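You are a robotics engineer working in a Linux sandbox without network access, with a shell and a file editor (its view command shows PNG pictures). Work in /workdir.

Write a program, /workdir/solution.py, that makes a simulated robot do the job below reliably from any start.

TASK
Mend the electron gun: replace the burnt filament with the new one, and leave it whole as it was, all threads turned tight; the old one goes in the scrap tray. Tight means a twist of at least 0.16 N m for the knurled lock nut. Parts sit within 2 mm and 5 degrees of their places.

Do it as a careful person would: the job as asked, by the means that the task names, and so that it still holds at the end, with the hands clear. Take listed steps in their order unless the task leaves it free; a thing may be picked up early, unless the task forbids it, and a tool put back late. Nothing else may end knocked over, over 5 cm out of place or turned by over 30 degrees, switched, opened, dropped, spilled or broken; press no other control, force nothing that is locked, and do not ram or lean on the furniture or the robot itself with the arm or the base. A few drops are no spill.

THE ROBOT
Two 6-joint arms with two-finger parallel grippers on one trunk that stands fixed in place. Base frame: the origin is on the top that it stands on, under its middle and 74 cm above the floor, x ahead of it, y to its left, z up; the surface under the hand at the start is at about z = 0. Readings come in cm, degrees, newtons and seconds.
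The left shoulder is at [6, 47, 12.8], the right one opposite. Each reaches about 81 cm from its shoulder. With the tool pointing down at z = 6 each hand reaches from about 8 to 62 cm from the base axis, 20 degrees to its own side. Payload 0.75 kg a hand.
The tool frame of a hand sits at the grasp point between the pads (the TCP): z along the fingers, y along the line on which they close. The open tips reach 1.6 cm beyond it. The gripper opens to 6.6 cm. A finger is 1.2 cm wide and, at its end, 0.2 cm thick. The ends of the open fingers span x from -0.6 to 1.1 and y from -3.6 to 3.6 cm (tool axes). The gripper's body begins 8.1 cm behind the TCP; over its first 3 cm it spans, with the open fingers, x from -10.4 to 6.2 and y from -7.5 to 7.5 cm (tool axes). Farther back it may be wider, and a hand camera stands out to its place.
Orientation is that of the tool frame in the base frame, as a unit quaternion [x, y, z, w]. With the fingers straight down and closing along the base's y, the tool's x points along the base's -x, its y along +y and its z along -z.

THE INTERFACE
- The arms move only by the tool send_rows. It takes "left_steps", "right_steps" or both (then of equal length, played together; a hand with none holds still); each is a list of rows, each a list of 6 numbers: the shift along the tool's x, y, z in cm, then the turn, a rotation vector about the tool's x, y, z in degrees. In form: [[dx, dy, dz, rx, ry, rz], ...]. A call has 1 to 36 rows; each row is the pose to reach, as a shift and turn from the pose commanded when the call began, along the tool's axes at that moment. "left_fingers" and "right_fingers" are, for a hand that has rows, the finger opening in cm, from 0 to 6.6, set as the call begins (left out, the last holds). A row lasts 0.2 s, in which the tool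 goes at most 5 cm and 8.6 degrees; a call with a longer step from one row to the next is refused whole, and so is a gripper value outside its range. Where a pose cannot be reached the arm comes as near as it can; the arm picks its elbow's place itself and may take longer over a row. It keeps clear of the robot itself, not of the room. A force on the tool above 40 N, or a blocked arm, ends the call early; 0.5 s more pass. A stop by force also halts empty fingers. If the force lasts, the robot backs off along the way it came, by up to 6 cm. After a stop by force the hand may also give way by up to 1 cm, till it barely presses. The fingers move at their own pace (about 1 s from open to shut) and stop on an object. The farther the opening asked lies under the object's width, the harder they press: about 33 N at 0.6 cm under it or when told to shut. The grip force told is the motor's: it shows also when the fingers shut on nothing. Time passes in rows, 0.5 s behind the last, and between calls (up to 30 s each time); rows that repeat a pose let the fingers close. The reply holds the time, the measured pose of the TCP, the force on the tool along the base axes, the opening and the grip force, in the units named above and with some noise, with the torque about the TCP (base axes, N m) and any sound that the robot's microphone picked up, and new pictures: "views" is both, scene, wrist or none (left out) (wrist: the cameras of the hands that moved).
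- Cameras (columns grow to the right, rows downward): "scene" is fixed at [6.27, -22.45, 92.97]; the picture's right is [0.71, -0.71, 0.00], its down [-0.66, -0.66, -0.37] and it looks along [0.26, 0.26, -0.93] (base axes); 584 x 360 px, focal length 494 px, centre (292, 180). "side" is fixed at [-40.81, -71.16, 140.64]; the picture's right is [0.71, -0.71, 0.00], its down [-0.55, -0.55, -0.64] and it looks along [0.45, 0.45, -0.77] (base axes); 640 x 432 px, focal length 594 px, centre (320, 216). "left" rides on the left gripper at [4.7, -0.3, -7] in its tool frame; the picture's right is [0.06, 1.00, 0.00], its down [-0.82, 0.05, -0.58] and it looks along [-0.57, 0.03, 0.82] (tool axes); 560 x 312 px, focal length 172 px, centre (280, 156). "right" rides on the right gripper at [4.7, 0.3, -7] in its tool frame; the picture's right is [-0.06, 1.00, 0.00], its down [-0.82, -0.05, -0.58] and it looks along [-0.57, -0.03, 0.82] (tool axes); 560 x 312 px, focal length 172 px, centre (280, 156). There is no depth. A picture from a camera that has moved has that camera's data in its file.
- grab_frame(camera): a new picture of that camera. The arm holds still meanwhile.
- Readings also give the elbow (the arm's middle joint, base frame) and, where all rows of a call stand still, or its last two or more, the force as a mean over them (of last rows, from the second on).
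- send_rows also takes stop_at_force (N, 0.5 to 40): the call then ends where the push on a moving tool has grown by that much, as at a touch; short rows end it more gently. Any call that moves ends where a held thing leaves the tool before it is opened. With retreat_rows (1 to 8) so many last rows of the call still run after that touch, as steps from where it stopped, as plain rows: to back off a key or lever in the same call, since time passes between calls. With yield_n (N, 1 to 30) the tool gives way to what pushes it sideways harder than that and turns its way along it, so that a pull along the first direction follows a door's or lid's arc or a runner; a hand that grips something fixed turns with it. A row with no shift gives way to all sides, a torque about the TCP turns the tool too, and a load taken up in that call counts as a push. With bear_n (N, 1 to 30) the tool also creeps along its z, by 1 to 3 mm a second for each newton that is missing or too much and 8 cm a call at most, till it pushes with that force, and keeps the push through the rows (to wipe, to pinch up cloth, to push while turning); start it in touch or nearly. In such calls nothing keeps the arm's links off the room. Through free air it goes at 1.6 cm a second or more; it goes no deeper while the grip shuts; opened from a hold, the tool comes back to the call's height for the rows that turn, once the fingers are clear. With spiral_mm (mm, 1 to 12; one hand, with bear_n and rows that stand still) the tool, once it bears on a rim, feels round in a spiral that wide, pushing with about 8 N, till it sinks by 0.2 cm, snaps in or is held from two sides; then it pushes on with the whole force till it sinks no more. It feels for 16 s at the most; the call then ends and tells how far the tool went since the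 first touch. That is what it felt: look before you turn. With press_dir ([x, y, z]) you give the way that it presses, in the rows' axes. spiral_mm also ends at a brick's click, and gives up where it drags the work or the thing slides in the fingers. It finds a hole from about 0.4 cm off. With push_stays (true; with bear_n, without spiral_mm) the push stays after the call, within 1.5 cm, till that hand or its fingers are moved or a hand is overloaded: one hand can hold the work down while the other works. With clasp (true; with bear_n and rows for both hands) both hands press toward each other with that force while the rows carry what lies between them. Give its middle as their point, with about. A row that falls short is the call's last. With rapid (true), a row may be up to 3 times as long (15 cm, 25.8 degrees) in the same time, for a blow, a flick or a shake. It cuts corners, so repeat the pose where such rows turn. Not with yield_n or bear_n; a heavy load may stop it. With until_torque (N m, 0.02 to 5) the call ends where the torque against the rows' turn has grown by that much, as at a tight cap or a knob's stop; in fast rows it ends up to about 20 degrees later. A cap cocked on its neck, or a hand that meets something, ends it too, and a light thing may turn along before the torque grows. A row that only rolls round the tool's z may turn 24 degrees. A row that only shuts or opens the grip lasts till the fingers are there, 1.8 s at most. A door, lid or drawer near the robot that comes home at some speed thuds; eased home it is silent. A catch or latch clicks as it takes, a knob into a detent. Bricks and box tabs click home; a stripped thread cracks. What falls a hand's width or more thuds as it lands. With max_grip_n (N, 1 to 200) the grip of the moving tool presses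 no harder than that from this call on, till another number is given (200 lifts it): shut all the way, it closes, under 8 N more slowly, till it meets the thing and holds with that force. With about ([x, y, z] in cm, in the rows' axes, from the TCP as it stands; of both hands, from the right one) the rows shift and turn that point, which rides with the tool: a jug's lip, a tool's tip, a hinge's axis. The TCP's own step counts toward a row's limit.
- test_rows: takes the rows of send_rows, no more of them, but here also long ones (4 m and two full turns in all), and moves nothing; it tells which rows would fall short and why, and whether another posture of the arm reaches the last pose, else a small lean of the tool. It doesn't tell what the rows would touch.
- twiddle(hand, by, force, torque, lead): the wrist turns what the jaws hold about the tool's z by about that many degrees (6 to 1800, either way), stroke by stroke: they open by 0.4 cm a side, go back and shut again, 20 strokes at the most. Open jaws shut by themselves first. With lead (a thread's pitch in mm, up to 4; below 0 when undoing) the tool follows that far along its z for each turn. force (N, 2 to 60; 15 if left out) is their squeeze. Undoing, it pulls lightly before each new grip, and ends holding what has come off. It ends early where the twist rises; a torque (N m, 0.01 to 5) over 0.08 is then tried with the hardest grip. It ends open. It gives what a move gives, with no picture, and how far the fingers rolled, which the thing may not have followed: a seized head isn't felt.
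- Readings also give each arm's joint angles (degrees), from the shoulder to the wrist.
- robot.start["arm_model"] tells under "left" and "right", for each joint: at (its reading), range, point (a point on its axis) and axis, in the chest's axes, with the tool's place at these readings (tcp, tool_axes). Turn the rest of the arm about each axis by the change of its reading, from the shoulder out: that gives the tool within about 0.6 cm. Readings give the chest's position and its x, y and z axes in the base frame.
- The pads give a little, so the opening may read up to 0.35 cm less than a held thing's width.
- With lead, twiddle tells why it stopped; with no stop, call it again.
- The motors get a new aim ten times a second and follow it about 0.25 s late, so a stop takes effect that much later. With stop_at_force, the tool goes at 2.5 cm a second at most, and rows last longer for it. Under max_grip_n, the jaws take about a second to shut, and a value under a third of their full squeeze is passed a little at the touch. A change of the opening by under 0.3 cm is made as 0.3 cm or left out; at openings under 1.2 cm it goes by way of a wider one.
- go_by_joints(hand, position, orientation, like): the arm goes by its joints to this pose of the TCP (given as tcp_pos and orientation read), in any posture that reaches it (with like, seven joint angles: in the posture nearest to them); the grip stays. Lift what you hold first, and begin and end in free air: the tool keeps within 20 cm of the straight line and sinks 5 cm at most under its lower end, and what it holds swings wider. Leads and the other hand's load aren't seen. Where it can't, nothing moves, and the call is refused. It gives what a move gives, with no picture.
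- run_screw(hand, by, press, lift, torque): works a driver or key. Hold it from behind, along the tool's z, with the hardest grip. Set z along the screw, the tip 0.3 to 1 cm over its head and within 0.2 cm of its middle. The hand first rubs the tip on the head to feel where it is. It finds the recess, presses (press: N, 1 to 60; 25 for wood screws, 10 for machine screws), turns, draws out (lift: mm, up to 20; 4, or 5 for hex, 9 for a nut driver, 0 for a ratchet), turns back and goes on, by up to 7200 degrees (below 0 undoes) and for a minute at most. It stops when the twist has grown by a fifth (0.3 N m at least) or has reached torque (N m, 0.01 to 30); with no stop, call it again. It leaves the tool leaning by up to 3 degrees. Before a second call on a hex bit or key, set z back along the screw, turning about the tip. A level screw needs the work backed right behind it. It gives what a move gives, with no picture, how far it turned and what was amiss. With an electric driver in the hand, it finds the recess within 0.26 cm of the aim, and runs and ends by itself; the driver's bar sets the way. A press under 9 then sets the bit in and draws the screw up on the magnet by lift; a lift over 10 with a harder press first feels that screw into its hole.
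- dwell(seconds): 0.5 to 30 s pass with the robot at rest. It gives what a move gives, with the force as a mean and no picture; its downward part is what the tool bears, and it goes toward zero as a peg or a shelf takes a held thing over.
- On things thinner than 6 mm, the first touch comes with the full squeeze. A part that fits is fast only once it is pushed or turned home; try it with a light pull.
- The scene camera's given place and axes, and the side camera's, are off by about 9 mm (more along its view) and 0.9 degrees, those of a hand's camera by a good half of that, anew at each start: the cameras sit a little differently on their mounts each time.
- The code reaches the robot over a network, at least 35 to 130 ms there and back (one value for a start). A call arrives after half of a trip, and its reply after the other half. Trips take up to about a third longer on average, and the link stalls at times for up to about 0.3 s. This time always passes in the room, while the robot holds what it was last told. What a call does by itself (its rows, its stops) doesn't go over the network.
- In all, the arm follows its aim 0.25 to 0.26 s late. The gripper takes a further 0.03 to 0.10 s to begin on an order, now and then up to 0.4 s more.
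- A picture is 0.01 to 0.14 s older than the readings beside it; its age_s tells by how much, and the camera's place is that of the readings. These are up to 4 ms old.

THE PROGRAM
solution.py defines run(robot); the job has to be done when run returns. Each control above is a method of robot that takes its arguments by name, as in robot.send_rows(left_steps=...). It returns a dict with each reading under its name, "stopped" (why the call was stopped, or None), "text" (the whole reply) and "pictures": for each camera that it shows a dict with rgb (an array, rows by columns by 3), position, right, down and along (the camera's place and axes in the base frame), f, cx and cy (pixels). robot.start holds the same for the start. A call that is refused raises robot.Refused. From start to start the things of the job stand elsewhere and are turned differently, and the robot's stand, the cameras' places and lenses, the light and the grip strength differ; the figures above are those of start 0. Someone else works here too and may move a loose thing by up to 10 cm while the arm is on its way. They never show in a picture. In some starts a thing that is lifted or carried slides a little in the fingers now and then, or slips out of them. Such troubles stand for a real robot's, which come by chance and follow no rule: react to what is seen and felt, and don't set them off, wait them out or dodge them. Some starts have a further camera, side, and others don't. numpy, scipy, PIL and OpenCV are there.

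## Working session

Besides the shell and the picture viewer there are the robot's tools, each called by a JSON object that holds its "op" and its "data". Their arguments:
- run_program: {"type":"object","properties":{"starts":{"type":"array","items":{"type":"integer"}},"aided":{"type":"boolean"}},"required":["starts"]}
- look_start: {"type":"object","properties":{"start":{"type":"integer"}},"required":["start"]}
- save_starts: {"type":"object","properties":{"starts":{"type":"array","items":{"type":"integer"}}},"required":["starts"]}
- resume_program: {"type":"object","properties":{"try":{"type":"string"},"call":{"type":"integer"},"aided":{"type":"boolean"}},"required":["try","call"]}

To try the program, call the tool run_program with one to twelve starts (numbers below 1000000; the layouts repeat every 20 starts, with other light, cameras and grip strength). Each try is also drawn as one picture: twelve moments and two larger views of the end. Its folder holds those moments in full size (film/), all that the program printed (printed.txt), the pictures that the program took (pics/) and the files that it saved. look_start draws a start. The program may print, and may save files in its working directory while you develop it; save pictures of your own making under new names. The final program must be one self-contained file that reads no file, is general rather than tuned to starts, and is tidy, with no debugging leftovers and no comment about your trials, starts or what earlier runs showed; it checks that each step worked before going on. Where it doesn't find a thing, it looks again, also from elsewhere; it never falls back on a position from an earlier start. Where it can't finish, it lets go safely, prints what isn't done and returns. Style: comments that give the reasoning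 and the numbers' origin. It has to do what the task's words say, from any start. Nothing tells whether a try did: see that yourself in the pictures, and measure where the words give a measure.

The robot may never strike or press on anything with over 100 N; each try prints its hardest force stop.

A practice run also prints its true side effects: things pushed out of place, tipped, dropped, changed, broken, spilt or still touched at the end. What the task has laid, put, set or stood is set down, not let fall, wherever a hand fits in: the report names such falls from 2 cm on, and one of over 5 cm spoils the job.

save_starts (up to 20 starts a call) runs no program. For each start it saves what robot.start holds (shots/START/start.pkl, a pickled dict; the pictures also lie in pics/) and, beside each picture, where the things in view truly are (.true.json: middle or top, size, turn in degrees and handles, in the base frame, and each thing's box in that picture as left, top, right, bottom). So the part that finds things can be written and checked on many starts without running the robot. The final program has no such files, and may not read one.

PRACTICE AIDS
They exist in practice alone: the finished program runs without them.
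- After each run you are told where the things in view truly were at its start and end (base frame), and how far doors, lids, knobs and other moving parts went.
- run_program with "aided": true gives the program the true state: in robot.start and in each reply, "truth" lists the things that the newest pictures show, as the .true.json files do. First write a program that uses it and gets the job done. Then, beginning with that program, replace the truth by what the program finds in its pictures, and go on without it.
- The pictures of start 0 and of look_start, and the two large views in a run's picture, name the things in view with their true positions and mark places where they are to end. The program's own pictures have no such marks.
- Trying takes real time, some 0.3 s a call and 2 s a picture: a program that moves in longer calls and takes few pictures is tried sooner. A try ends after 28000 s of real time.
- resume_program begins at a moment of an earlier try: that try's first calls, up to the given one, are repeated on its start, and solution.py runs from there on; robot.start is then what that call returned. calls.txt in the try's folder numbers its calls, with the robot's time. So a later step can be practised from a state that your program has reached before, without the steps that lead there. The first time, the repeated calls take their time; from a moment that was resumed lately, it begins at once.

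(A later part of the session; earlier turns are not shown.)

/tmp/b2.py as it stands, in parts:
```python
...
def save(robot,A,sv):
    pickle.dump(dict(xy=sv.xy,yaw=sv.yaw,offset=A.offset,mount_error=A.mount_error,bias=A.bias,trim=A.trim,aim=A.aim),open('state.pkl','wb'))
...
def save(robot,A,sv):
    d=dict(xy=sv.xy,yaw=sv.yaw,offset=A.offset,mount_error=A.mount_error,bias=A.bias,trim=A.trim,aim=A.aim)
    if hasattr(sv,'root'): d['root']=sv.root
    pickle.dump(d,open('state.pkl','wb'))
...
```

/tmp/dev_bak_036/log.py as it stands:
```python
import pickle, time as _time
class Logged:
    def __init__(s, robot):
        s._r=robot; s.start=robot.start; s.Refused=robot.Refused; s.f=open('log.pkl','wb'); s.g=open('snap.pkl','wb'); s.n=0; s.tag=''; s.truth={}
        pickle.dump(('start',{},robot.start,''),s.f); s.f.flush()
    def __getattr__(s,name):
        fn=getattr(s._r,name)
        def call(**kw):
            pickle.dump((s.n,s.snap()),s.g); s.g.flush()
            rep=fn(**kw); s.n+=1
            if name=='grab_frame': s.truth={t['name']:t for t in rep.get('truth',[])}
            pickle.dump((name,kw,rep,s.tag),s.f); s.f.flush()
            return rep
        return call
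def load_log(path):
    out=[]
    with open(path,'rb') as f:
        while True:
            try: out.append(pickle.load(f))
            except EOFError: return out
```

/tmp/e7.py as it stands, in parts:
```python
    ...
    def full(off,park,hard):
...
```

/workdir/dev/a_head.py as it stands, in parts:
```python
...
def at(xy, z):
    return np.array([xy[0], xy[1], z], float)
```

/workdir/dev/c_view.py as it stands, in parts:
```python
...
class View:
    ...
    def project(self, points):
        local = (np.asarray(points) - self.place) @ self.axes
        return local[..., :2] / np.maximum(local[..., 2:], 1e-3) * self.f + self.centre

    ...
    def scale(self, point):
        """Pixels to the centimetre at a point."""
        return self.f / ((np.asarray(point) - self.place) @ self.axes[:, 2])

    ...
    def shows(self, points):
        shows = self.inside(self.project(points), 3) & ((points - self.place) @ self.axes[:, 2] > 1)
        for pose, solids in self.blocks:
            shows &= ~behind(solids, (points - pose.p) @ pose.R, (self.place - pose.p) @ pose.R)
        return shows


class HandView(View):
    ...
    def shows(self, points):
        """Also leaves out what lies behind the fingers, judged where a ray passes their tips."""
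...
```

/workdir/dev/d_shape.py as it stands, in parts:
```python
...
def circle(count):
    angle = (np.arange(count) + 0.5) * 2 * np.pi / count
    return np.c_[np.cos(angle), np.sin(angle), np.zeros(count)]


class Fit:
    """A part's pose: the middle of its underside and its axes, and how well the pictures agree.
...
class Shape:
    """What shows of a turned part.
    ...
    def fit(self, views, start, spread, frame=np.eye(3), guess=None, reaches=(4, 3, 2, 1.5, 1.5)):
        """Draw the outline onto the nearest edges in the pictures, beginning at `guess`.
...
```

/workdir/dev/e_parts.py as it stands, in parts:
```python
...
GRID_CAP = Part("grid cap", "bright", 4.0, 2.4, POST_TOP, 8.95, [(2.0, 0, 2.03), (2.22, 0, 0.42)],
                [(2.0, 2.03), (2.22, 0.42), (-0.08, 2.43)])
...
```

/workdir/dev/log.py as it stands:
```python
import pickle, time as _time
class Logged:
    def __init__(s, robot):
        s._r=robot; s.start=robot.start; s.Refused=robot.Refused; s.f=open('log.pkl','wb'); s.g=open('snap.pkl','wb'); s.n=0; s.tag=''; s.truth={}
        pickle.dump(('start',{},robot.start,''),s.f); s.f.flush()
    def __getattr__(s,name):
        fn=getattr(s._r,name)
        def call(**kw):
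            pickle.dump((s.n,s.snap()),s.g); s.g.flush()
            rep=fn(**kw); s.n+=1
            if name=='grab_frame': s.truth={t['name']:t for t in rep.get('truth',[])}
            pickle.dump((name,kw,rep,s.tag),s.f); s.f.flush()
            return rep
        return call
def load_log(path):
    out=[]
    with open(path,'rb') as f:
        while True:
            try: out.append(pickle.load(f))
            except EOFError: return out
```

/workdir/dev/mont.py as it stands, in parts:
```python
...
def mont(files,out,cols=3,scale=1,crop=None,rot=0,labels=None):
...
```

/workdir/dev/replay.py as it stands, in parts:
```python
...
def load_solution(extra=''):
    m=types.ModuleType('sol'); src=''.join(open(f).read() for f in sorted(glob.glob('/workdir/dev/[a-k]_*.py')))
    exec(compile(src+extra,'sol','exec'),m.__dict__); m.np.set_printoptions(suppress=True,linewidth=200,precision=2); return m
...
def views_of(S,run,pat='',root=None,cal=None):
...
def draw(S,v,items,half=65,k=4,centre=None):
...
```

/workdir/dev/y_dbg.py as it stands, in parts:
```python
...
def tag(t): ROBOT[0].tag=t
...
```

View /tmp/m.png

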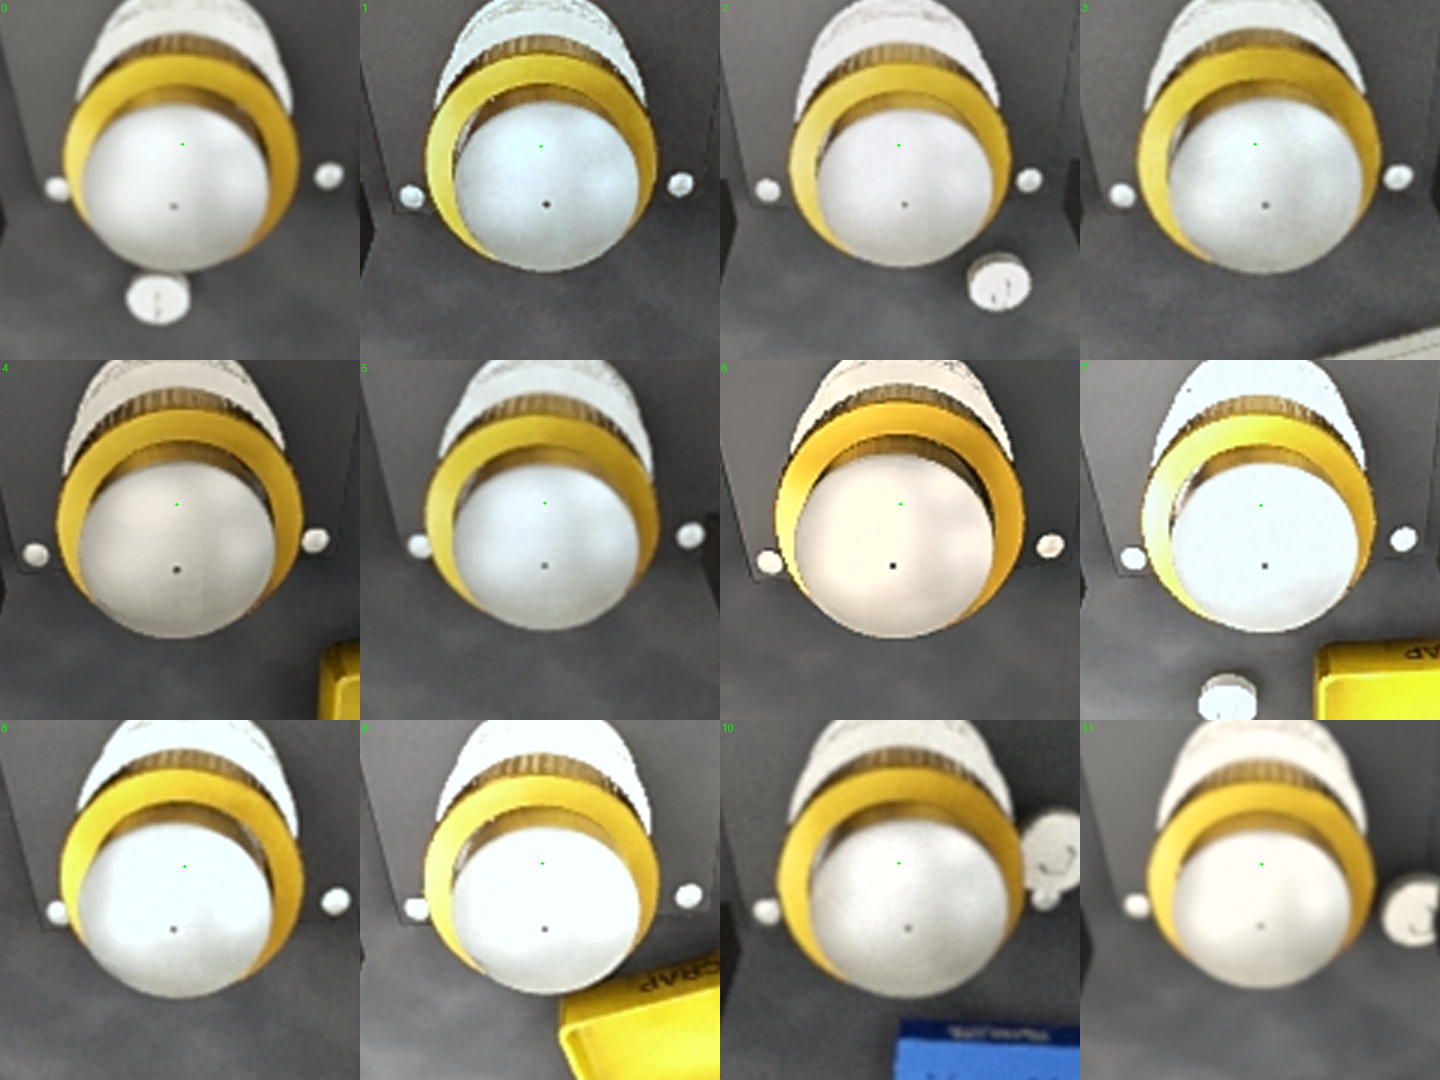

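```bash
cd /workdir; ls runs | grep -E '^03[0-7]' | tr '\n' ' '; cat > /tmp/c2.py <<'E'
import sys; sys.path.insert(0,'/workdir/dev')
from replay import *
log=load_log('runs/038_start7/log.pkl')
for n,kw,rep,t in log:
    if n=='grab_frame' and t=='centred':
        for x in rep['truth']:
            if x['name'] in('grid cap','knurled lock nut','new filament','centring collar','copper spacer'): print(x)
        break
E
python3 /tmp/c2.py; cat runs/032*/notes.txt | grep -E 'RESULT|DOWN' | cut -c1-200 | head -20; cat runs/035*/notes.txt | grep -E 'RESULT|DOWN' | cut -c1-200 | head -20; cat /tmp/e9.py
```

```text
030_start11 031_start2 032_start11 033_start11 034_start0 034_start1 034_start11 034_start12 034_start14 034_start18 034_start2 034_start3 034_start4 034_start6 034_start7 034_start9 035_start11 036_start0 036_start1 036_start11 036_start12 036_start2 036_start3 036_start4 036_start6 036_start7 036_start9 037_start0 037_start1 037_start11 037_start2 037_start3 037_start4 037_start7 {'name': 'new filament', 'centre': [23.0, -0.5, 7.9], 'size': [2.6, 2.6, 3.0], 'yaw': -90.0, 'tilt': 0, 'foot_top_z': [6.4, 9.4]}
{'name': 'centring collar', 'centre': [23.0, -0.6, 8.0], 'size': [3.4, 3.4, 1.5], 'yaw': -88.0, 'tilt': 0, 'foot_top_z': [7.2, 8.7]}
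{'name': 'copper spacer', 'centre': [23.1, -0.6, 8.7], 'size': [3.4, 3.4, 0.6], 'yaw': -88.0, 'tilt': 0, 'foot_top_z': [8.4, 9.0]}
{'name': 'grid cap', 'centre': [23.0, -0.5, 8.5], 'size': [4.4, 4.4, 2.5], 'yaw': -87.0, 'tilt': 0, 'foot_top_z': [7.2, 9.7]}
{'name': 'knurled lock nut', 'centre': [23.0, -0.5, 7.4], 'size': [5.4, 5.4, 1.8], 'yaw': 62.0, 'tilt': 0, 'foot_top_z': [6.5, 8.3]}
277: RESULT none R1 1448.60 | cap[22.9, -0.6, 8.5]/-87 | cap[23.0, -0.5, 8.5]/-88 nut[23.0, -0.5, 7.7]/160 | cap[23.0, -0.5, 8.5]/-88 nut[23.0, -0.5, 7.3]/152
421: RESULT none R1 1444.90 | cap[22.9, -0.7, 8.5]/-86 | cap[23.0, -0.5, 8.5]/-85 nut[23.0, -0.5, 7.7]/164 | cap[23.0, -0.5, 8.5]/-85 nut[23.0, -0.5, 7.3]/158
579: RESULT touch R1 1443.60 | cap[23.0, -0.6, 8.5]/-84 | cap[23.0, -0.5, 8.5]/-82 nut[23.0, -0.5, 7.7]/166 | cap[23.0, -0.5, 8.5]/-82 nut[23.0, -0.5, 7.3]/158
740: RESULT bob .4 R2 1508.50 | cap[22.9, -0.5, 8.5]/-81 | cap[22.9, -0.5, 8.5]/-80 nut[23.0, -0.5, 7.7]/163 | cap[23.0, -0.5, 8.5]/-80 nut[23.0, -0.5, 7.3]/92
912: RESULT press R2 1508.30 | cap[22.9, -0.5, 8.5]/-78 | cap[22.9, -0.5, 8.5]/-78 nut[23.0, -0.5, 7.7]/163 | cap[23.0, -0.5, 8.5]/-79 nut[23.0, -0.5, 7.3]/89
275: RESULT R1 first cap(0,0,8.5)-88 nut(0,0,7.7)161 1446 cap(0,0,8.5)-88 nut(0,0,7.3)156
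315: RESULT R2   side 1 1510 cap(0,0,8.5)-89 nut(0,0,7.3)94
355: RESULT R1   twist 1 1469 cap(0,0,8.5)-69 nut(0,0,7.3)148
397: RESULT R2   bob 1 1510 cap(0,0,8.5)-69 nut(0,0,7.3)105
442: RESULT R2   back 1 1509 cap(0,0,8.5)-70 nut(0,0,7.3)106
def run(robot):
    robot=Logged(robot); robot.g=open('/dev/null','wb'); robot.snap=lambda:None
    j=Job(robot); arm=j.right; nut,regrip,spin,down=tools(robot,j,arm); P=j.persist
    rng=np.random.default_rng(int(abs(robot.start['right_tcp_pos'][0])*1e4+abs(robot.start['left_tcp_pos'][1])*100))
    pos=[1440.]
    def sp(total,step=12,**o):
        d,stop=spin(total,step,**o); pos[0]-=np.sign(total)*d; return stop
    def where():
        r=robot.grab_frame(camera='right'); t={t['name']:t for t in r['truth']}
        pos[0]+=wrap(-90-t['knurled lock nut']['yaw']-pos[0])
        return 'cap %s' % t.get('grid cap',{}).get('yaw')
    def test(label,slow=False):
        arm.relax(); tag('pre'); where()
        if pos[0]<1385: sp(-(1395-pos[0]))
        if slow: arm.send([arm.aim]*15)
        stop=sp(-(1490-pos[0]),1 if slow else 3,until_torque=0.18); tag('test %d %s'%(stop,label)); w=where()
        note('RESULT','R1' if stop else 'R2',label,'%.0f'%pos[0],w); return stop
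    def take():
        j.grasp(arm,NUT,Fit(at(j.room.gun,NUT.seat+0.04)),heading(arm.pose[1])+100-arm.wound)
    def cap(kind):
        j.release(); R=upright(0); p=at(j.room.gun,10.15)
        if kind=='top':
            p=at(j.room.gun,9.65+TIP); arm.move(p+UP*1.5,R,fingers=1.0); arm.approach(p,R,above=0.8,tries=1); arm.lower(p[2]-0.6); arm.move(p+UP*1.5,fingers=OPEN)
            return P(take)
        arm.move(p+UP*1.5,R,fingers=5.4); arm.approach(p,R,tries=2); ok=arm.shut(4.0); arm.relax(); p=arm.pose[0]
        if kind=='twist': arm.roll(40,5); arm.roll(-20,5)
        if kind=='twistback': arm.roll(45,5); arm.roll(-45,5); arm.relax()
        if kind=='side': a=rng.uniform(0,7); arm.move(p+0.3*np.array([np.cos(a),np.sin(a),0]),R,step=0.3)
        arm.fingers(OPEN); arm.move(p+UP*1.5); P(take)
    def wobble(r):
        p,R=arm.pose; q=arm.q+arm.bias; J=arm.fk(arm.q+arm.offset,True)[2]; a=np.linspace(0,4*np.pi,30); e=np.minimum(1,np.minimum(a,a[::-1])/2)
        arm.send([q+np.linalg.solve(J,np.r_[r[0]*k*np.cos(t),r[0]*k*np.sin(t),0,r[1]*k*np.cos(t),r[1]*k*np.sin(t),0]) for t,k in zip(a,e)]+[q]); note('wob',arm.force)
    def clamp():
        sp(-(1660-pos[0])); sp(-90,3,until_torque=0.18); sp(-20,2); note('clamped',arm.torque[2],pos[0]); sp(pos[0]-1290)
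    M={'none':lambda:0,'slow':lambda:0,'wobble':lambda:wobble((0.7,0)),'rock':lambda:wobble((0,3)),'long':lambda:(sp(700),sp(-700)),'clamp':clamp,
       'twist':lambda:cap('twist'),'twistback':lambda:cap('twistback'),'grip':lambda:cap('grip'),'top':lambda:cap('top'),'side':lambda:cap('side')}
    P(j.calibrate); P(j.remove,DUST_CAP)
    j.on_gun(NUT,arm); P(j.grasp,arm,NUT,Fit(at(j.room.gun,NUT.seat)),heading(arm.pose[1])-SWING-arm.wound); arm.relax()
    r1=True; todo=[]
    try:
        while robot.n<800:
            sp(pos[0]-1290,7)
            if r1: m=rng.choice(['side','side','grip','twist','none'])
            else:
                todo=todo or list(rng.permutation(list(M)[:-1])); m=todo.pop()
            M[m](); r1=test(('1>' if r1 else '2>')+m,m=='slow')
        j.unscrew(); j.lift(arm,13); j.room.stack.pop(NUT); j.park()
    except Trouble as t:
        note('RESULT ended',t)
    j.withdraw(None)
```

```bash
cd /workdir; cat > /tmp/c3.py <<'E'
import sys; sys.path.insert(0,'/workdir/dev')
from replay import *; from mont import *
import numpy as np, glob
S=load_solution()
OUT=S.Shape([(2.7,0,1.77)],[(2.7,1.77),(2.7,0.05)])
TOPC=S.Shape(S.GRID_CAP.solids,[(2.0,2.03)])
rows=[]
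for d in sorted(glob.glob('runs/036_*')):
    run=d[5:]; st=pickle.load(open(f'runs/{run}/state.pkl','rb'))
    vs=views_of(S,run,'^pre lock nut|^test|^pre$')
    last=None
    for v in vs:
        v.blocks.append((S.Fit(S.at(st['xy'],0)),[(1.85,7.22,9.15)]))
        nt=[t for t in v.truth if t['name']=='knurled lock nut'][0]
        z=6.42+0.1*max(0,((nt['yaw']+90)%360)/360) 
        n=OUT.fit([v],S.Fit(S.at(st['xy'],6.44)),[0.3,0.3,0.02,0,0,0,0.3]); v.blocks=[]
        c=TOPC.fit([v],S.Fit(S.at(st['xy'],7.22)),[0.3,0.3,0.02,0,0,0,0.3])
        off=10*(c.p-n.p)[:2]
        if v.tag=='pre lock nut': last=off
        elif v.tag=='pre': pre=off
        else:
            rows.append((run,int(v.tag.split()[1]),v.tag.split()[2],last,pre,off)); last=None
pickle.dump(rows,open('/tmp/rows.pkl','wb'))
import cv2
im=np.full((500,1500,3),255,'u1')
for k in range(3):
    cv2.circle(im,(250+500*k,250),150,(200,200,200)); cv2.circle(im,(250+500*k,250),75,(200,200,200))
    for r in rows:
        if r[3+k] is not None: cv2.circle(im,(int(250+500*k+150*r[3+k][0]),int(250-150*r[3+k][1])),4,(0,160,0) if r[1] else (220,0,0),-1)
Image.fromarray(im).save('/tmp/m.png'); print(len(rows))
E
python3 /tmp/c3.py
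```

```text
54
```

View /tmp/m.png

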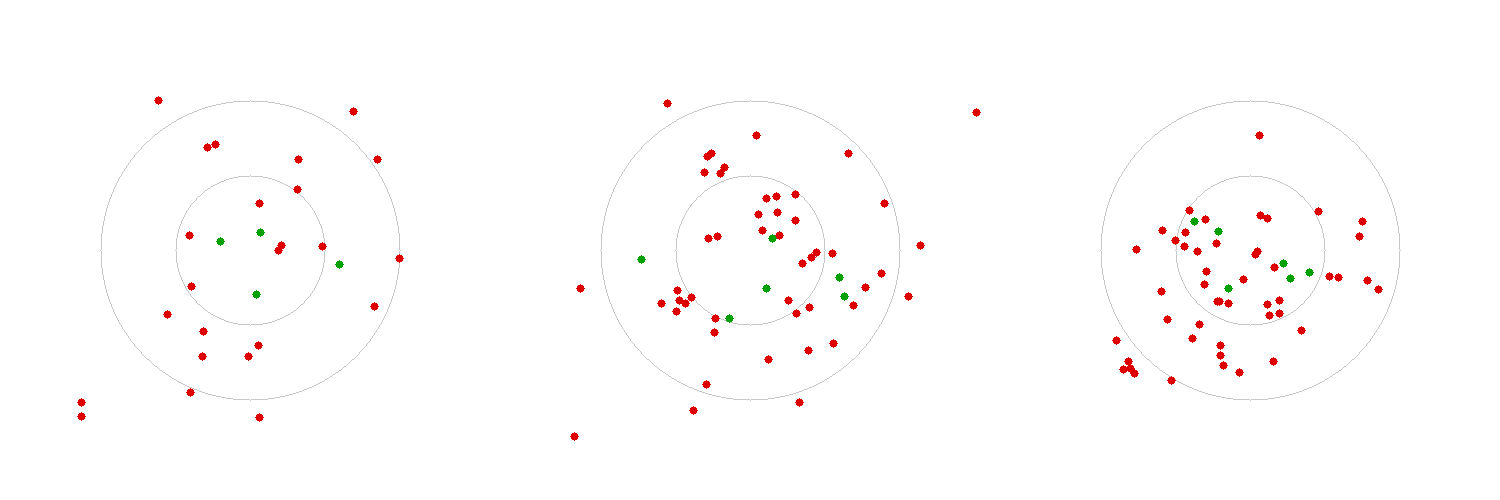

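```bash
cd /workdir; cat > /tmp/c4.py <<'E'
import sys; sys.path.insert(0,'/workdir/dev')
from replay import *; from mont import *
import numpy as np, glob
S=load_solution()
OUT=S.Shape([(2.7,0,1.77)],[(2.7,1.77),(2.7,0.05)])
TOPC=S.Shape(S.GRID_CAP.solids,[(2.0,2.03)])
for d in sorted(glob.glob('runs/022_*')+glob.glob('runs/026_*')+glob.glob('runs/038_*')):
    run=d[5:]
    try: st=pickle.load(open(f'runs/{run}/state.pkl','rb'))
    except Exception: continue
    vs=views_of(S,run,'^gun lock nut')
    if len(vs)<4: continue
    out=[]
    for v in vs[-2:]:
        nt=[t for t in v.truth if t['name']=='knurled lock nut']
        v.blocks.append((S.Fit(S.at(st['xy'],0)),[(1.85,7.22,9.15)]))
        n=OUT.fit([v],S.Fit(S.at(st['xy'],6.44)),[0.3,0.3,0.02,0,0,0,0.3]); v.blocks=[]
        c=TOPC.fit([v],S.Fit(S.at(st['xy'],7.22)),[0.3,0.3,0.02,0,0,0,0.3])
        out.append(10*(c.p-n.p)[:2])
    print(run,nt[0]['centre'][2],nt[0]['foot_top_z'],*out)
E
python3 /tmp/c4.py; grep -h RESULT runs/034_*/notes.txt | cut -c1-130 | head -60
```

```text
022_start1 7.2 [6.3, 8.1] [0.39 0.31] [-0.02  0.35]
022_start2 7.3 [6.4, 8.2] [ 0.38 -0.02] [ 0.16 -0.08]
022_start3 7.2 [6.3, 8.1] [ 0.71 -0.51] [ 0.97 -0.77]
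022_start4 7.3 [6.4, 8.2] [-0.07 -0.17] [-0.37 -0.18]
022_start7 7.3 [6.4, 8.2] [ 0.31 -0.26] [ 0.12 -0.21]
026_start10 7.2 [6.3, 8.1] [ 0.2 -0.6] [ 0.6  -0.88]
026_start11 7.2 [6.3, 8.1] [-0.38 -0.4 ] [ 0.41 -0.78]
026_start12 7.2 [6.3, 8.1] [0.11 0.39] [-0.19  0.3 ]
026_start13 7.2 [6.3, 8.1] [0.15 0.51] [-0.39  0.44]
026_start14 7.2 [6.3, 8.1] [ 0.78 -0.26] [0.3  0.02]
026_start16 7.2 [6.3, 8.1] [ 0.66 -0.37] [ 0.24 -0.36]
026_start2 7.3 [6.4, 8.2] [ 0.42 -0.07] [ 0.22 -0.1 ]
026_start5 7.2 [6.3, 8.1] [ 0.74 -0.34] [ 0.4  -0.35]
026_start6 7.3 [6.4, 8.2] [-0.19  0.07] [-0.51  0.01]
026_start9 7.3 [6.4, 8.2] [-0.06 -0.41] [ 0.32 -0.53]
038_start15 7.2 [6.3, 8.1] [-0.16  0.13] [-0.3   0.07]
038_start18 7.2 [6.3, 8.1] [0.63 0.31] [0.31 0.32]
038_start19 7.2 [6.3, 8.1] [ 0.16 -0.3 ] [-0.46 -0.3 ]
038_start3 7.2 [6.3, 8.1] [-0.04  0.03] [-0.3  -0.15]
038_start4 7.2 [6.3, 8.1] [-0.02 -0.23] [-0.61 -0.3 ]
038_start5 7.2 [6.3, 8.1] [-0.21  0.07] [-0.16 -0.02]
038_start7 7.3 [6.4, 8.2] [ 0.22 -0.46] [ 0.04 -0.22]
038_start8 7.3 [6.4, 8.2] [ 0.1  -0.16] [-0.15 -0.18]
038_start9 7.3 [6.4, 8.2] [-0.15  0.25] [ 0.25 -0.01]
292: RESULT R1 bob 0.12 cap(10,-1,8.5)-88 | cap(10,0,8.5)-86
534: RESULT R1 full off=0.25 park=1 cap(9,-1,8.9)-82 > cap(9,0,8.5)-82 > push 17 > cap(9,1,8.5)-81 | cap(10,0,8.5)-80
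742: RESULT R2 full off=0 park=0 cap(8,-1,8.9)-79 > cap(8,0,8.5)-79 > push 16 > cap(9,1,8.5)-78 | cap(10,0,8.5)-78
976: RESULT R2 full off=None park=1 cap(9,-2,8.8)-76 > cap(10,-1,8.5)-76 > cap(9,-1,8.5)-76 | cap(10,-1,8.5)-76
1205: RESULT R1 full off=0.25 park=1 cap(9,-2,9.0)-74 > cap(10,-1,8.5)-74 > cap(10,-1,8.5)-74 | cap(10,0,8.5)-75
1440: RESULT R2 full off=0 park=1 cap(9,-1,8.7)-74 > cap(9,0,8.5)-74 > cap(9,0,8.5)-74 | cap(9,0,8.5)-74
1517: RESULT ended the part left the right hand
346: RESULT R2 full off=None park=0 cap(0,-1,9.2)-88 > cap(-1,-1,8.5)-88 > cap(-1,-1,8.5)-88 | cap(-1,0,8.5)-82
515: RESULT R2 wiggle | cap(0,1,8.5)-80
756: RESULT R2 full off=None park=1 cap(-1,0,9.2)-79 > cap(0,0,8.5)-79 > cap(0,0,8.5)-79 | cap(0,1,8.5)-79
994: RESULT R2 full off=None park=1 cap(-2,0,9.2)-78 > cap(-2,0,8.5)-78 > cap(-2,0,8.5)-78 | cap(1,0,8.5)-76
1179: RESULT R1 twist | cap(0,0,8.5)-88
1418: RESULT R1 full off=0 park=1 cap(-2,0,9.2)-75 > cap(-2,1,8.5)-75 > cap(-2,0,8.5)-75 | cap(0,0,8.5)-79
1712: RESULT R1 full off=None park=0 cap(-1,-1,9.1)-78 > cap(-1,-1,9.2)-78 > cap(-1,-1,8.5)-78 > push 14 > cap(-1,-1,8.5)-78 | cap
454: RESULT R2 bob 0.12 cap(-1,1,8.6)-87 | cap(0,0,8.5)-81
536: RESULT ended the part left the right hand
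320: RESULT R1 bob 0.12 cap(5,-1,8.6)-75 | cap(5,0,8.5)-75
513: RESULT R2 full off=0 park=0 cap(5,-1,9.1)-73 > cap(5,0,8.5)-73 > cap(5,0,8.5)-73 | cap(5,0,8.5)-73
737: RESULT R2 full off=0.25 park=0 cap(6,-1,8.7)-72 > cap(6,-1,8.5)-72 > cap(6,-1,8.5)-72 | cap(5,0,8.5)-70
1005: RESULT R1 full off=0.25 park=1 cap(5,-1,9.1)-68 > cap(6,-1,8.5)-68 > push 16 > cap(6,0,8.5)-69 | cap(5,0,8.5)-69
1267: RESULT R2 full off=0.25 park=1 cap(4,-2,9.2)-64 > cap(4,-1,8.5)-64 > push 15 > cap(4,0,8.5)-65 | cap(5,0,8.5)-67
1475: RESULT R1 full off=None park=0 cap(7,0,9.2)-67 > cap(7,1,8.5)-67 > cap(7,0,8.5)-67 | cap(5,0,8.5)-67
1821: RESULT R2 full off=0.25 park=1 cap(6,1,9.0)-68 > cap(6,2,8.5)-68 > cap(6,2,8.5)-67 | cap(6,1,8.5)-73
374: RESULT R2 full off=None park=1 cap(4,-2,9.0)-82 > cap(4,-1,8.5)-82 > cap(4,-1,8.5)-82 | cap(5,0,8.5)-86
601: RESULT R2 full off=0.25 park=1 cap(5,-1,8.7)-83 > cap(5,0,8.5)-83 > cap(5,0,8.5)-83 | cap(4,1,8.5)-81
792: RESULT R2 full off=0 park=0 cap(5,-1,9.0)-79 > cap(5,0,8.5)-79 > cap(6,0,8.5)-79 | cap(6,0,8.5)-79
1019: RESULT R2 wiggle | cap(5,0,8.5)-76
1232: RESULT R2 full off=0 park=0 cap(5,-2,8.8)-77 > cap(6,-1,8.5)-77 > push 16 > cap(7,1,8.5)-76 | cap(5,-1,8.5)-77
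1427: RESULT R2 full off=0.25 park=0 cap(5,0,9.0)-77 > cap(6,1,8.5)-77 > cap(6,1,8.5)-77 | cap(5,-1,8.5)-78
1585: RESULT R1 twist | cap(5,0,8.5)-88
366: RESULT R2 full off=None park=1 cap(5,-1,9.1)-77 > cap(6,-1,8.5)-77 > cap(6,-1,8.5)-77 | cap(5,-1,8.5)-77
566: RESULT R2 full off=None park=0 cap(6,-1,9.1)-75 > cap(6,0,8.5)-75 > cap(6,0,8.5)-75 | cap(5,-1,8.5)-76
741: RESULT R2 push 17 | cap(6,0,8.5)-76
908: RESULT R1 wiggle | cap(5,0,8.5)-78
1187: RESULT R1 full off=None park=1 cap(4,-1,9.1)-75 > cap(4,1,8.5)-75 > push 17 > cap(5,1,8.5)-75 | cap(5,1,8.5)-75
1380: RESULT R1 full off=None park=0 cap(4,0,9.0)-75 > cap(4,0,8.5)-75 > cap(4,0,8.5)-75 | cap(5,0,8.5)-75
1476: RESULT ended the part left the right hand
321: RESULT R2 bob 0.12 cap(0,6,8.6)-88 | cap(1,5,8.5)-94
514: RESULT R2 full off=0 park=0 cap(0,4,8.9)-93 > cap(1,5,8.5)-93 > cap(1,5,8.5)-94 | cap(0,5,8.5)-92
652: RESULT R1 (clamp next) | cap(0,5,8.5)-90
789: RESULT R1 after clamp | cap(0,5,8.5)-60
1021: RESULT R1 full off=0.25 park=1 cap(0,6,8.9)-61 > cap(0,7,8.5)-61 > cap(0,7,8.5)-61 | cap(0,5,8.5)-61
1235: RESULT R1 full off=0.25 park=0 cap(0,6,8.9)-59 > cap(0,7,8.5)-59 > push 18 > cap(0,7,8.5)-59 | cap(0,5,8.5)-59
1432: RESULT R1 full off=None park=0 cap(-1,4,9.2)-55 > cap(0,4,8.5)-55 > cap(-1,4,8.5)-55 | cap(0,5,8.5)-56
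1658: RESULT R1 full off=0 park=0 cap(0,4,8.9)-55 > cap(0,5,8.5)-55 > cap(0,5,8.5)-55 | cap(0,5,8.5)-55
360: RESULT R1 full off=0.25 park=0 cap(4,0,9.2)-88 > cap(4,1,8.5)-88 > push 16 > cap(5,2,8.5)-88 | cap(5,0,8.5)-88
560: RESULT R2 full off=0.25 park=0 cap(4,-1,9.0)-87 > cap(4,-1,8.5)-87 > cap(4,0,8.5)-87 | cap(5,0,8.5)-85
800: RESULT R2 full off=0 park=1 cap(4,-1,9.0)-81 > cap(4,0,8.5)-81 > cap(5,0,8.5)-81 | cap(5,0,8.5)-80
1036: RESULT R2 wiggle | cap(4,-1,8.5)-76
1254: RESULT R2 full off=0.25 park=0 cap(5,1,9.1)-76 > cap(6,1,8.5)-76 > push 16 > cap(6,2,8.5)-76 | cap(5,0,8.5)-76
1494: RESULT R1 full off=None park=1 cap(4,-1,9.2)-74 > cap(4,-1,8.5)-74 > cap(4,-1,8.5)-75 | cap(5,0,8.5)-73
1814: RESULT R2 full off=None park=1 cap(4,-1,9.1)-74 > cap(4,0,8.5)-74 > cap(4,-1,8.5)-74 | cap(5,-1,8.5)-75
409: RESULT R1 full off=None park=0 cap(0,-2,9.2)-90 > cap(1,0,8.5)-90 > cap(1,1,8.5)-90 | cap(0,0,8.5)-89
641: RESULT R2 full off=0.25 park=1 cap(-1,-1,8.8)108 > cap(-1,-1,8.5)108 > cap(0,-1,8.5)108 | cap(1,0,8.5)108
823: RESULT R2 wiggle | cap(0,0,8.5)105
1071: RESULT R2 full off=0.25 park=0 cap(1,0,8.9)106 > cap(1,0,8.5)106 > push 16 > cap(1,1,8.5)106 | cap(1,1,8.5)105
1272: RESULT R2 full off=0.25 park=0 cap(-1,-2,9.1)107 > cap(-1,-1,8.5)107 > cap(-1,-1,8.5)107 | cap(1,1,8.5)106
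1560: RESULT R1 full off=0 park=1 cap(0,-1,9.0)106 > cap(0,-1,8.5)106 > push 18 > cap(0,1,8.5)106 | cap(0,1,8.5)106
1825: RESULT R2 full off=None park=1 cap(0,-1,9.2)108 > cap(-1,-1,8.5)108 > push 17 > cap(0,0,8.5)107 | cap(-1,0,8.5)107
375: RESULT R2 full off=None park=1 cap(-1,-1,9.2)-90 > cap(-1,-1,8.5)-90 > cap(-1,-1,8.5)-90 | cap(1,0,8.5)-87
```

```bash
cd /workdir; cat > /tmp/c5.py <<'E'
import sys; sys.path.insert(0,'/workdir/dev')
from replay import *
for s in (1,3,7,9):
    log=load_log(f'runs/038_start{s}/log.pkl'); prev=None
    for k,(n,kw,rep,t) in enumerate(log[:260]):
        if n=='grab_frame':
            d={x['name'].split()[0]:(x['centre'],x['yaw'],x['tilt']) for x in rep['truth'] if x['name'] in('grid cap','knurled lock nut','burnt filament','centring collar','copper spacer') and x['centre'][2]>5}
            if d!=prev and len(d)>3: print(s,k,t,' '.join('%s%s%d/%d'%(a[:3],b[0],b[1],b[2]) for a,b in d.items()))
            if len(d)>3: prev=d
E
python3 /tmp/c5.py | cut -c1-220
```

```text
(no output)
```

```bash
cd /workdir; cat > /tmp/c5.py <<'E'
import sys; sys.path.insert(0,'/workdir/dev')
from replay import *
for s in (1,3,7):
    log=load_log(f'runs/038_start{s}/log.pkl'); prev=None
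    for k,(n,kw,rep,t) in enumerate(log[:700]):
        if n=='grab_frame':
            d={x['name'].split()[0]:(x['centre'],x['yaw'],x['tilt']) for x in rep['truth'] if x['name'] in('grid cap','knurled lock nut','burnt filament','centring collar','copper spacer') and x['centre'][2]>5}
            if d!=prev and len(d)>1 and ('nut' in t or 'dust' in t): print(s,k,t,' '.join('%s%s%d/%d'%(a[:3],b[0],b[1],b[2]) for a,b in d.items()))
            if len(d)>1: prev=d
E
python3 /tmp/c5.py | cut -c1-220
```

```text
1 107 park dust cap gri[23.0, -0.6, 8.5]-90/0 knu[23.0, -0.5, 7.3]-90/0
3 108 park dust cap gri[23.0, -0.4, 8.5]-90/0 knu[23.0, -0.5, 7.3]-90/0
3 504 sight lock nut cen[23.0, -0.5, 8.0]-88/0 cop[23.0, -0.5, 8.7]-86/0 gri[23.0, -0.6, 8.5]-88/0 knu[27.1, -0.4, 11.8]-131/0
3 610 shut lock nut cen[23.0, -0.5, 8.0]-89/0 cop[23.0, -0.5, 8.7]-87/0 gri[22.9, -0.5, 8.5]-91/0 knu[23.0, -0.5, 7.4]34/0
3 659 shut lock nut cen[23.0, -0.5, 8.0]-89/0 cop[23.0, -0.5, 8.7]-87/0 gri[22.9, -0.5, 8.5]-91/0 knu[23.0, -0.5, 7.4]34/0
7 108 park dust cap gri[23.0, -0.6, 8.5]-90/0 knu[23.0, -0.5, 7.3]-90/0
7 500 sight lock nut cen[23.0, -0.6, 8.0]-88/0 cop[23.1, -0.6, 8.7]-88/0 gri[23.1, -0.6, 8.5]-87/0 knu[27.0, -0.4, 12.2]-115/0
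7 613 gun lock nut cen[23.0, -0.6, 8.0]-88/0 cop[23.1, -0.6, 8.7]-88/0 gri[23.0, -0.5, 8.5]-86/0 knu[23.0, -0.5, 7.3]-115/0
7 666 gun dust cap cen[23.0, -0.6, 8.0]-88/0 cop[23.0, -0.6, 8.7]-89/0 gri[22.9, -0.6, 8.5]-87/0 knu[23.0, -0.5, 7.3]-115/0
7 673 gun dust cap cen[23.0, -0.6, 8.0]-88/0 cop[23.0, -0.6, 8.7]-89/0 knu[23.0, -0.5, 7.3]-115/0
```

```bash
cd /workdir; for s in 3 9 15; do echo == $s; grep -E '  centre|pinched|gripped lock nut| hold ' runs/038_start$s/notes.txt | awk '/  centre/{last=$0;n++;next} /pinched/{print n, last, "->", $0; n=0; next} {print}' | sed -e 's/  */ /g' | tail -20 | cut -c1-150; done
```

```text
== 3
504: hold [-0.08 0.03 1.90] [0.11 -0.04 -0.28] -0.26 0.91
2 578: centre 90 hand -0.10 cap [-0.17 0.10] -> 581: pinched 90 4.00 cap [-0.18 0.89]
8 598: centre 0 hand -1.08 cap [0.44 -0.17] -> 601: pinched 0 4.00 cap [0.43 -0.44]
610: gripped lock nut miss [0.01 0.12 0.15] w 5.33 in hand [-0.06 0.00 1.76] [0.92 0.08 -148.93] -0.40 0.75
8 635: centre 90 hand 0.58 cap [-0.14 0.39] -> 638: pinched 90 4.00 cap [-0.04 0.84]
4 647: centre 0 hand -0.11 cap [0.43 -0.15] -> 650: pinched 0 4.00 cap [0.41 -0.16]
659: gripped lock nut miss [-0.09 0.05 0.10] w 5.33 in hand [-0.02 0.02 1.93] [0.76 0.30 -148.80] -0.33 0.74
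8 684: centre 90 hand -0.09 cap [-0.26 0.47] -> 687: pinched 90 4.00 cap [-0.21 0.11]
3 694: centre 0 hand 0.08 cap [-0.14 -0.08] -> 697: pinched 0 4.00 cap [0.21 -0.93]
705: gripped lock nut miss [-0.02 0.03 -0.02] w 5.33 in hand [0.05 0.00 1.85] [0.73 -0.16 -148.83] -0.22 0.69
8 730: centre 90 hand 0.84 cap [0.23 0.42] -> 733: pinched 90 4.00 cap [0.20 -0.66]
1 736: centre 0 hand 0.08 cap [-0.92 -0.46] -> 739: pinched 0 4.00 cap [-0.79 0.42]
749: gripped lock nut miss [-0.16 0.16 0.12] w 5.33 in hand [0.07 0.01 1.88] [0.90 0.08 -148.76] -0.29 0.83
1 760: centre 90 hand -0.12 cap [-0.32 -0.43] -> 763: pinched 90 4.00 cap [-0.39 0.63]
4 772: centre 0 hand -0.12 cap [0.18 0.27] -> 775: pinched 0 4.00 cap [0.09 -0.35]
785: gripped lock nut miss [-0.01 0.07 0.05] w 5.33 in hand [-0.05 0.02 1.88] [1.14 -0.36 -148.98] 0.11 0.74
3 800: centre 90 hand 0.10 cap [-0.12 0.48] -> 803: pinched 90 4.00 cap [-0.24 0.92]
4 812: centre 0 hand -0.12 cap [0.56 -0.09] -> 815: pinched 0 4.00 cap [0.41 -0.04]
823: gripped lock nut miss [0.02 0.06 -0.09] w 5.33 in hand [-0.07 0.00 1.69] [1.08 0.48 -148.91] 0.02 0.76
876: hold [-0.04 0.01 1.88] [-0.24 0.06 -0.31] -0.19 0.81
== 9
385: hold [-0.03 -0.01 1.86] [-0.06 -0.73 -0.40] 0.40 0.89
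437: hold [-0.03 -0.00 2.39] [0.04 -0.66 -0.12] -0.49 0.80
504: gripped lock nut miss [-0.05 0.11 0.06] w 5.25 in hand [-0.23 -0.03 1.85] [0.02 -0.98 -0.05] -0.19 0.94
509: hold [-0.23 -0.03 1.84] [-0.06 -0.94 -0.05] -0.23 0.89
8 590: centre 90 hand 0.80 cap [-0.61 0.39] -> 593: pinched 90 4.00 cap [-0.58 0.03]
2 598: centre 0 hand 0.10 cap [-0.26 0.43] -> 601: pinched 0 4.00 cap [-0.14 0.75]
611: gripped lock nut miss [-0.03 0.07 0.06] w 5.25 in hand [-0.03 -0.04 1.92] [0.23 0.11 -153.70] -0.09 0.79
8 636: centre 90 hand -1.45 cap [-0.70 0.01] -> 639: pinched 90 4.00 cap [-0.48 0.73]
3 646: centre 0 hand 0.09 cap [1.10 0.26] -> 649: pinched 0 4.00 cap [-0.20 0.43]
657: gripped lock nut miss [-0.05 0.10 0.02] w 5.18 in hand [-0.02 -0.03 1.85] [-0.30 0.48 -153.47] -0.01 0.79
8 682: centre 90 hand 0.41 cap [-0.69 0.06] -> 685: pinched 90 4.00 cap [-0.71 0.17]
1 688: centre 0 hand 0.04 cap [-0.08 0.46] -> 691: pinched 0 4.00 cap [0.13 -0.38]
701: gripped lock nut miss [-0.03 0.10 0.09] w 5.14 in hand [-0.02 -0.01 1.90] [-0.20 -0.08 -153.88] -0.47 0.77
8 726: centre 90 hand 1.20 cap [0.08 0.55] -> 729: pinched 90 4.00 cap [0.12 0.03]
1 732: centre 0 hand -0.10 cap [-0.22 -0.33] -> 735: pinched 0 4.00 cap [-0.14 -0.56]
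746: gripped lock nut miss [-0.02 0.05 -0.12] w 5.14 in hand [0.01 -0.03 1.70] [-0.09 0.28 -153.60] -0.25 0.75
1 757: centre 90 hand 0.08 cap [0.06 0.05] -> 760: pinched 90 4.00 cap [-0.57 0.32]
8 777: centre 0 hand 0.99 cap [0.04 0.33] -> 780: pinched 0 4.00 cap [-0.19 0.23]
789: gripped lock nut miss [-0.03 0.05 0.03] w 5.14 in hand [-0.03 -0.02 1.88] [0.36 -0.15 -153.94] -0.03 0.77
825: hold [-0.24 0.01 1.72] [-0.19 -0.82 -0.33] -0.11 0.91
== 15
592: hold [-0.06 -0.00 1.93] [0.37 -0.35 -0.72] -0.24 0.94
8 675: centre 90 hand -0.14 cap [0.33 -0.52] -> 678: pinched 90 3.98 cap [0.04 0.79]
5 689: centre 0 hand -0.08 cap [0.26 -0.43] -> 692: pinched 0 3.98 cap [0.60 -0.76]
702: gripped lock nut miss [0.02 0.10 -0.02] w 5.26 in hand [-0.05 -0.02 1.80] [1.17 0.33 -154.54] -0.41 0.78
6 723: centre 90 hand -0.07 cap [0.00 0.37] -> 726: pinched 90 3.98 cap [-0.01 0.91]
4 735: centre 0 hand 0.14 cap [0.92 -0.28] -> 738: pinched 0 3.98 cap [0.73 -1.02]
749: gripped lock nut miss [-0.07 0.07 -0.05] w 5.21 in hand [0.03 -0.01 1.74] [1.22 0.23 -154.65] -0.33 0.82
8 774: centre 90 hand -0.40 cap [0.04 0.34] -> 777: pinched 90 3.98 cap [0.06 0.73]
8 794: centre 0 hand -0.86 cap [0.95 -0.26] -> 797: pinched 0 3.98 cap [0.84 0.14]
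807: gripped lock nut miss [0.02 0.01 0.07] w 5.17 in hand [-0.05 -0.02 1.95] [1.00 -0.38 -154.68] -0.42 0.83
8 832: centre 90 hand 0.98 cap [-0.55 0.27] -> 835: pinched 90 3.98 cap [-0.57 0.25]
4 844: centre 0 hand -0.00 cap [0.06 0.17] -> 847: pinched 0 3.98 cap [0.05 0.57]
857: gripped lock nut miss [0.03 0.06 -0.03] w 5.17 in hand [-0.06 -0.02 1.71] [1.05 0.13 -155.03] 0.15 0.76
1 868: centre 90 hand 0.13 cap [-0.64 0.15] -> 871: pinched 90 3.98 cap [-0.43 0.68]
4 880: centre 0 hand 0.08 cap [0.39 0.07] -> 883: pinched 0 3.98 cap [0.42 -0.67]
891: gripped lock nut miss [-0.01 0.07 0.05] w 5.17 in hand [-0.02 -0.02 1.83] [1.25 0.50 -154.46] -0.40 0.77
1 902: centre 90 hand -0.06 cap [-0.15 0.30] -> 905: pinched 90 3.98 cap [-0.21 0.67]
3 912: centre 0 hand -0.01 cap [0.92 -0.24] -> 915: pinched 0 3.98 cap [0.88 -0.08]
924: gripped lock nut miss [0.00 0.08 0.03] w 5.17 in hand [0.00 -0.01 1.82] [1.22 -0.20 -154.83] -0.37 0.81
984: hold [-0.06 0.01 1.79] [-0.25 -0.09 -0.12] 0.05 0.88
```

```bash
cd /workdir
cat > /tmp/c6.py <<'E'
import sys; sys.path.insert(0,'/workdir/dev')
from replay import *; from mont import *
import numpy as np
S=load_solution(); ims=[]; labels=[]
for run,names in (('038_start13',['grid cap']),('038_start17',['centring collar','copper spacer']),('038_start1',['centring collar','copper spacer','new filament']),('026_start0',['grid cap','centring collar'])):
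    vs=views_of(S,run,'')
    for name in names:
        last=[t for v in vs for t in v.truth if t['name']==name][-1]; c=[]
        for v in vs:
            for t in v.truth:
                if t['name']==name and np.allclose(t['centre'],last['centre'],atol=0.15) and v.shows(np.array([t['centre']]))[0]: c.append((-v.scale(t['centre']),len(c),v,t))
        c.sort(key=lambda x:x[:2]); print(run,last,len(c))
        for _,_,v,t in c[:1]+c[len(c)//3:len(c)//3+1]:
            ims.append(draw(S,v,[(np.zeros((1,3)),S.Fit(t['centre']))],half=50,k=3,centre=v.project(t['centre']))); labels.append(run+' '+name)
mont(ims,'/tmp/m.png',cols=4,labels=labels)
a=vs[0].arm; print(a.limits,a.points,a.axes)
E
python3 /tmp/c6.py
```

```text
038_start13 {'name': 'grid cap', 'centre': [-5.8, 16.6, 2.1], 'size': [4.4, 4.4, 2.5], 'yaw': 20.0, 'tilt': 97, 'foot_top_z': [-0.9, 5.1]} 3
038_start17 {'name': 'centring collar', 'centre': [25.5, -13.8, 1.7], 'size': [3.4, 3.4, 1.5], 'yaw': 134.0, 'tilt': 43, 'foot_top_z': [-0.4, 3.7]} 42
038_start17 {'name': 'copper spacer', 'centre': [17.6, -21.2, 0.3], 'size': [3.4, 3.4, 0.6], 'yaw': 114.0, 'tilt': 180, 'foot_top_z': [0.0, 0.6]} 51
038_start1 {'name': 'centring collar', 'centre': [18.3, -14.0, 1.6], 'size': [3.4, 3.4, 1.5], 'yaw': 159.0, 'tilt': 90, 'foot_top_z': [-0.4, 3.7]} 40
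038_start1 {'name': 'copper spacer', 'centre': [38.9, -2.5, 0.3], 'size': [3.4, 3.4, 0.6], 'yaw': -47.0, 'tilt': 180, 'foot_top_z': [0.0, 0.6]} 49
038_start1 {'name': 'new filament', 'centre': [31.0, 0.3, 1.0], 'size': [2.6, 2.6, 3.0], 'yaw': 17.0, 'tilt': 132, 'foot_top_z': [-1.1, 3.2]} 46
026_start0 {'name': 'grid cap', 'centre': [6.6, -16.0, 1.2], 'size': [4.4, 4.4, 2.5], 'yaw': -74.0, 'tilt': 180, 'foot_top_z': [0.0, 2.5]} 6
026_start0 {'name': 'centring collar', 'centre': [24.1, -0.1, 8.7], 'size': [3.4, 3.4, 1.5], 'yaw': -72.0, 'tilt': 30, 'foot_top_z': [7.1, 10.2]} 4
[[-175.  175.]
 [-104.   70.]
 [   2.  178.]
 [-175.  175.]
 [-105.  126.]
 [-175.  175.]] [[ 6.   47.    7.99]
 [ 6.   47.   12.79]
 [13.41 37.95 41.05]
 [25.81 22.81 45.18]
 [32.01 15.24 47.24]
 [31.86 15.43 36.77]] [[ 0.    0.   -1.  ]
 [ 0.77  0.63  0.  ]
 [ 0.77  0.63  0.  ]
 [-0.62  0.76 -0.21]
 [ 0.77  0.63 -0.  ]
 [ 0.01 -0.02  1.  ]]
```

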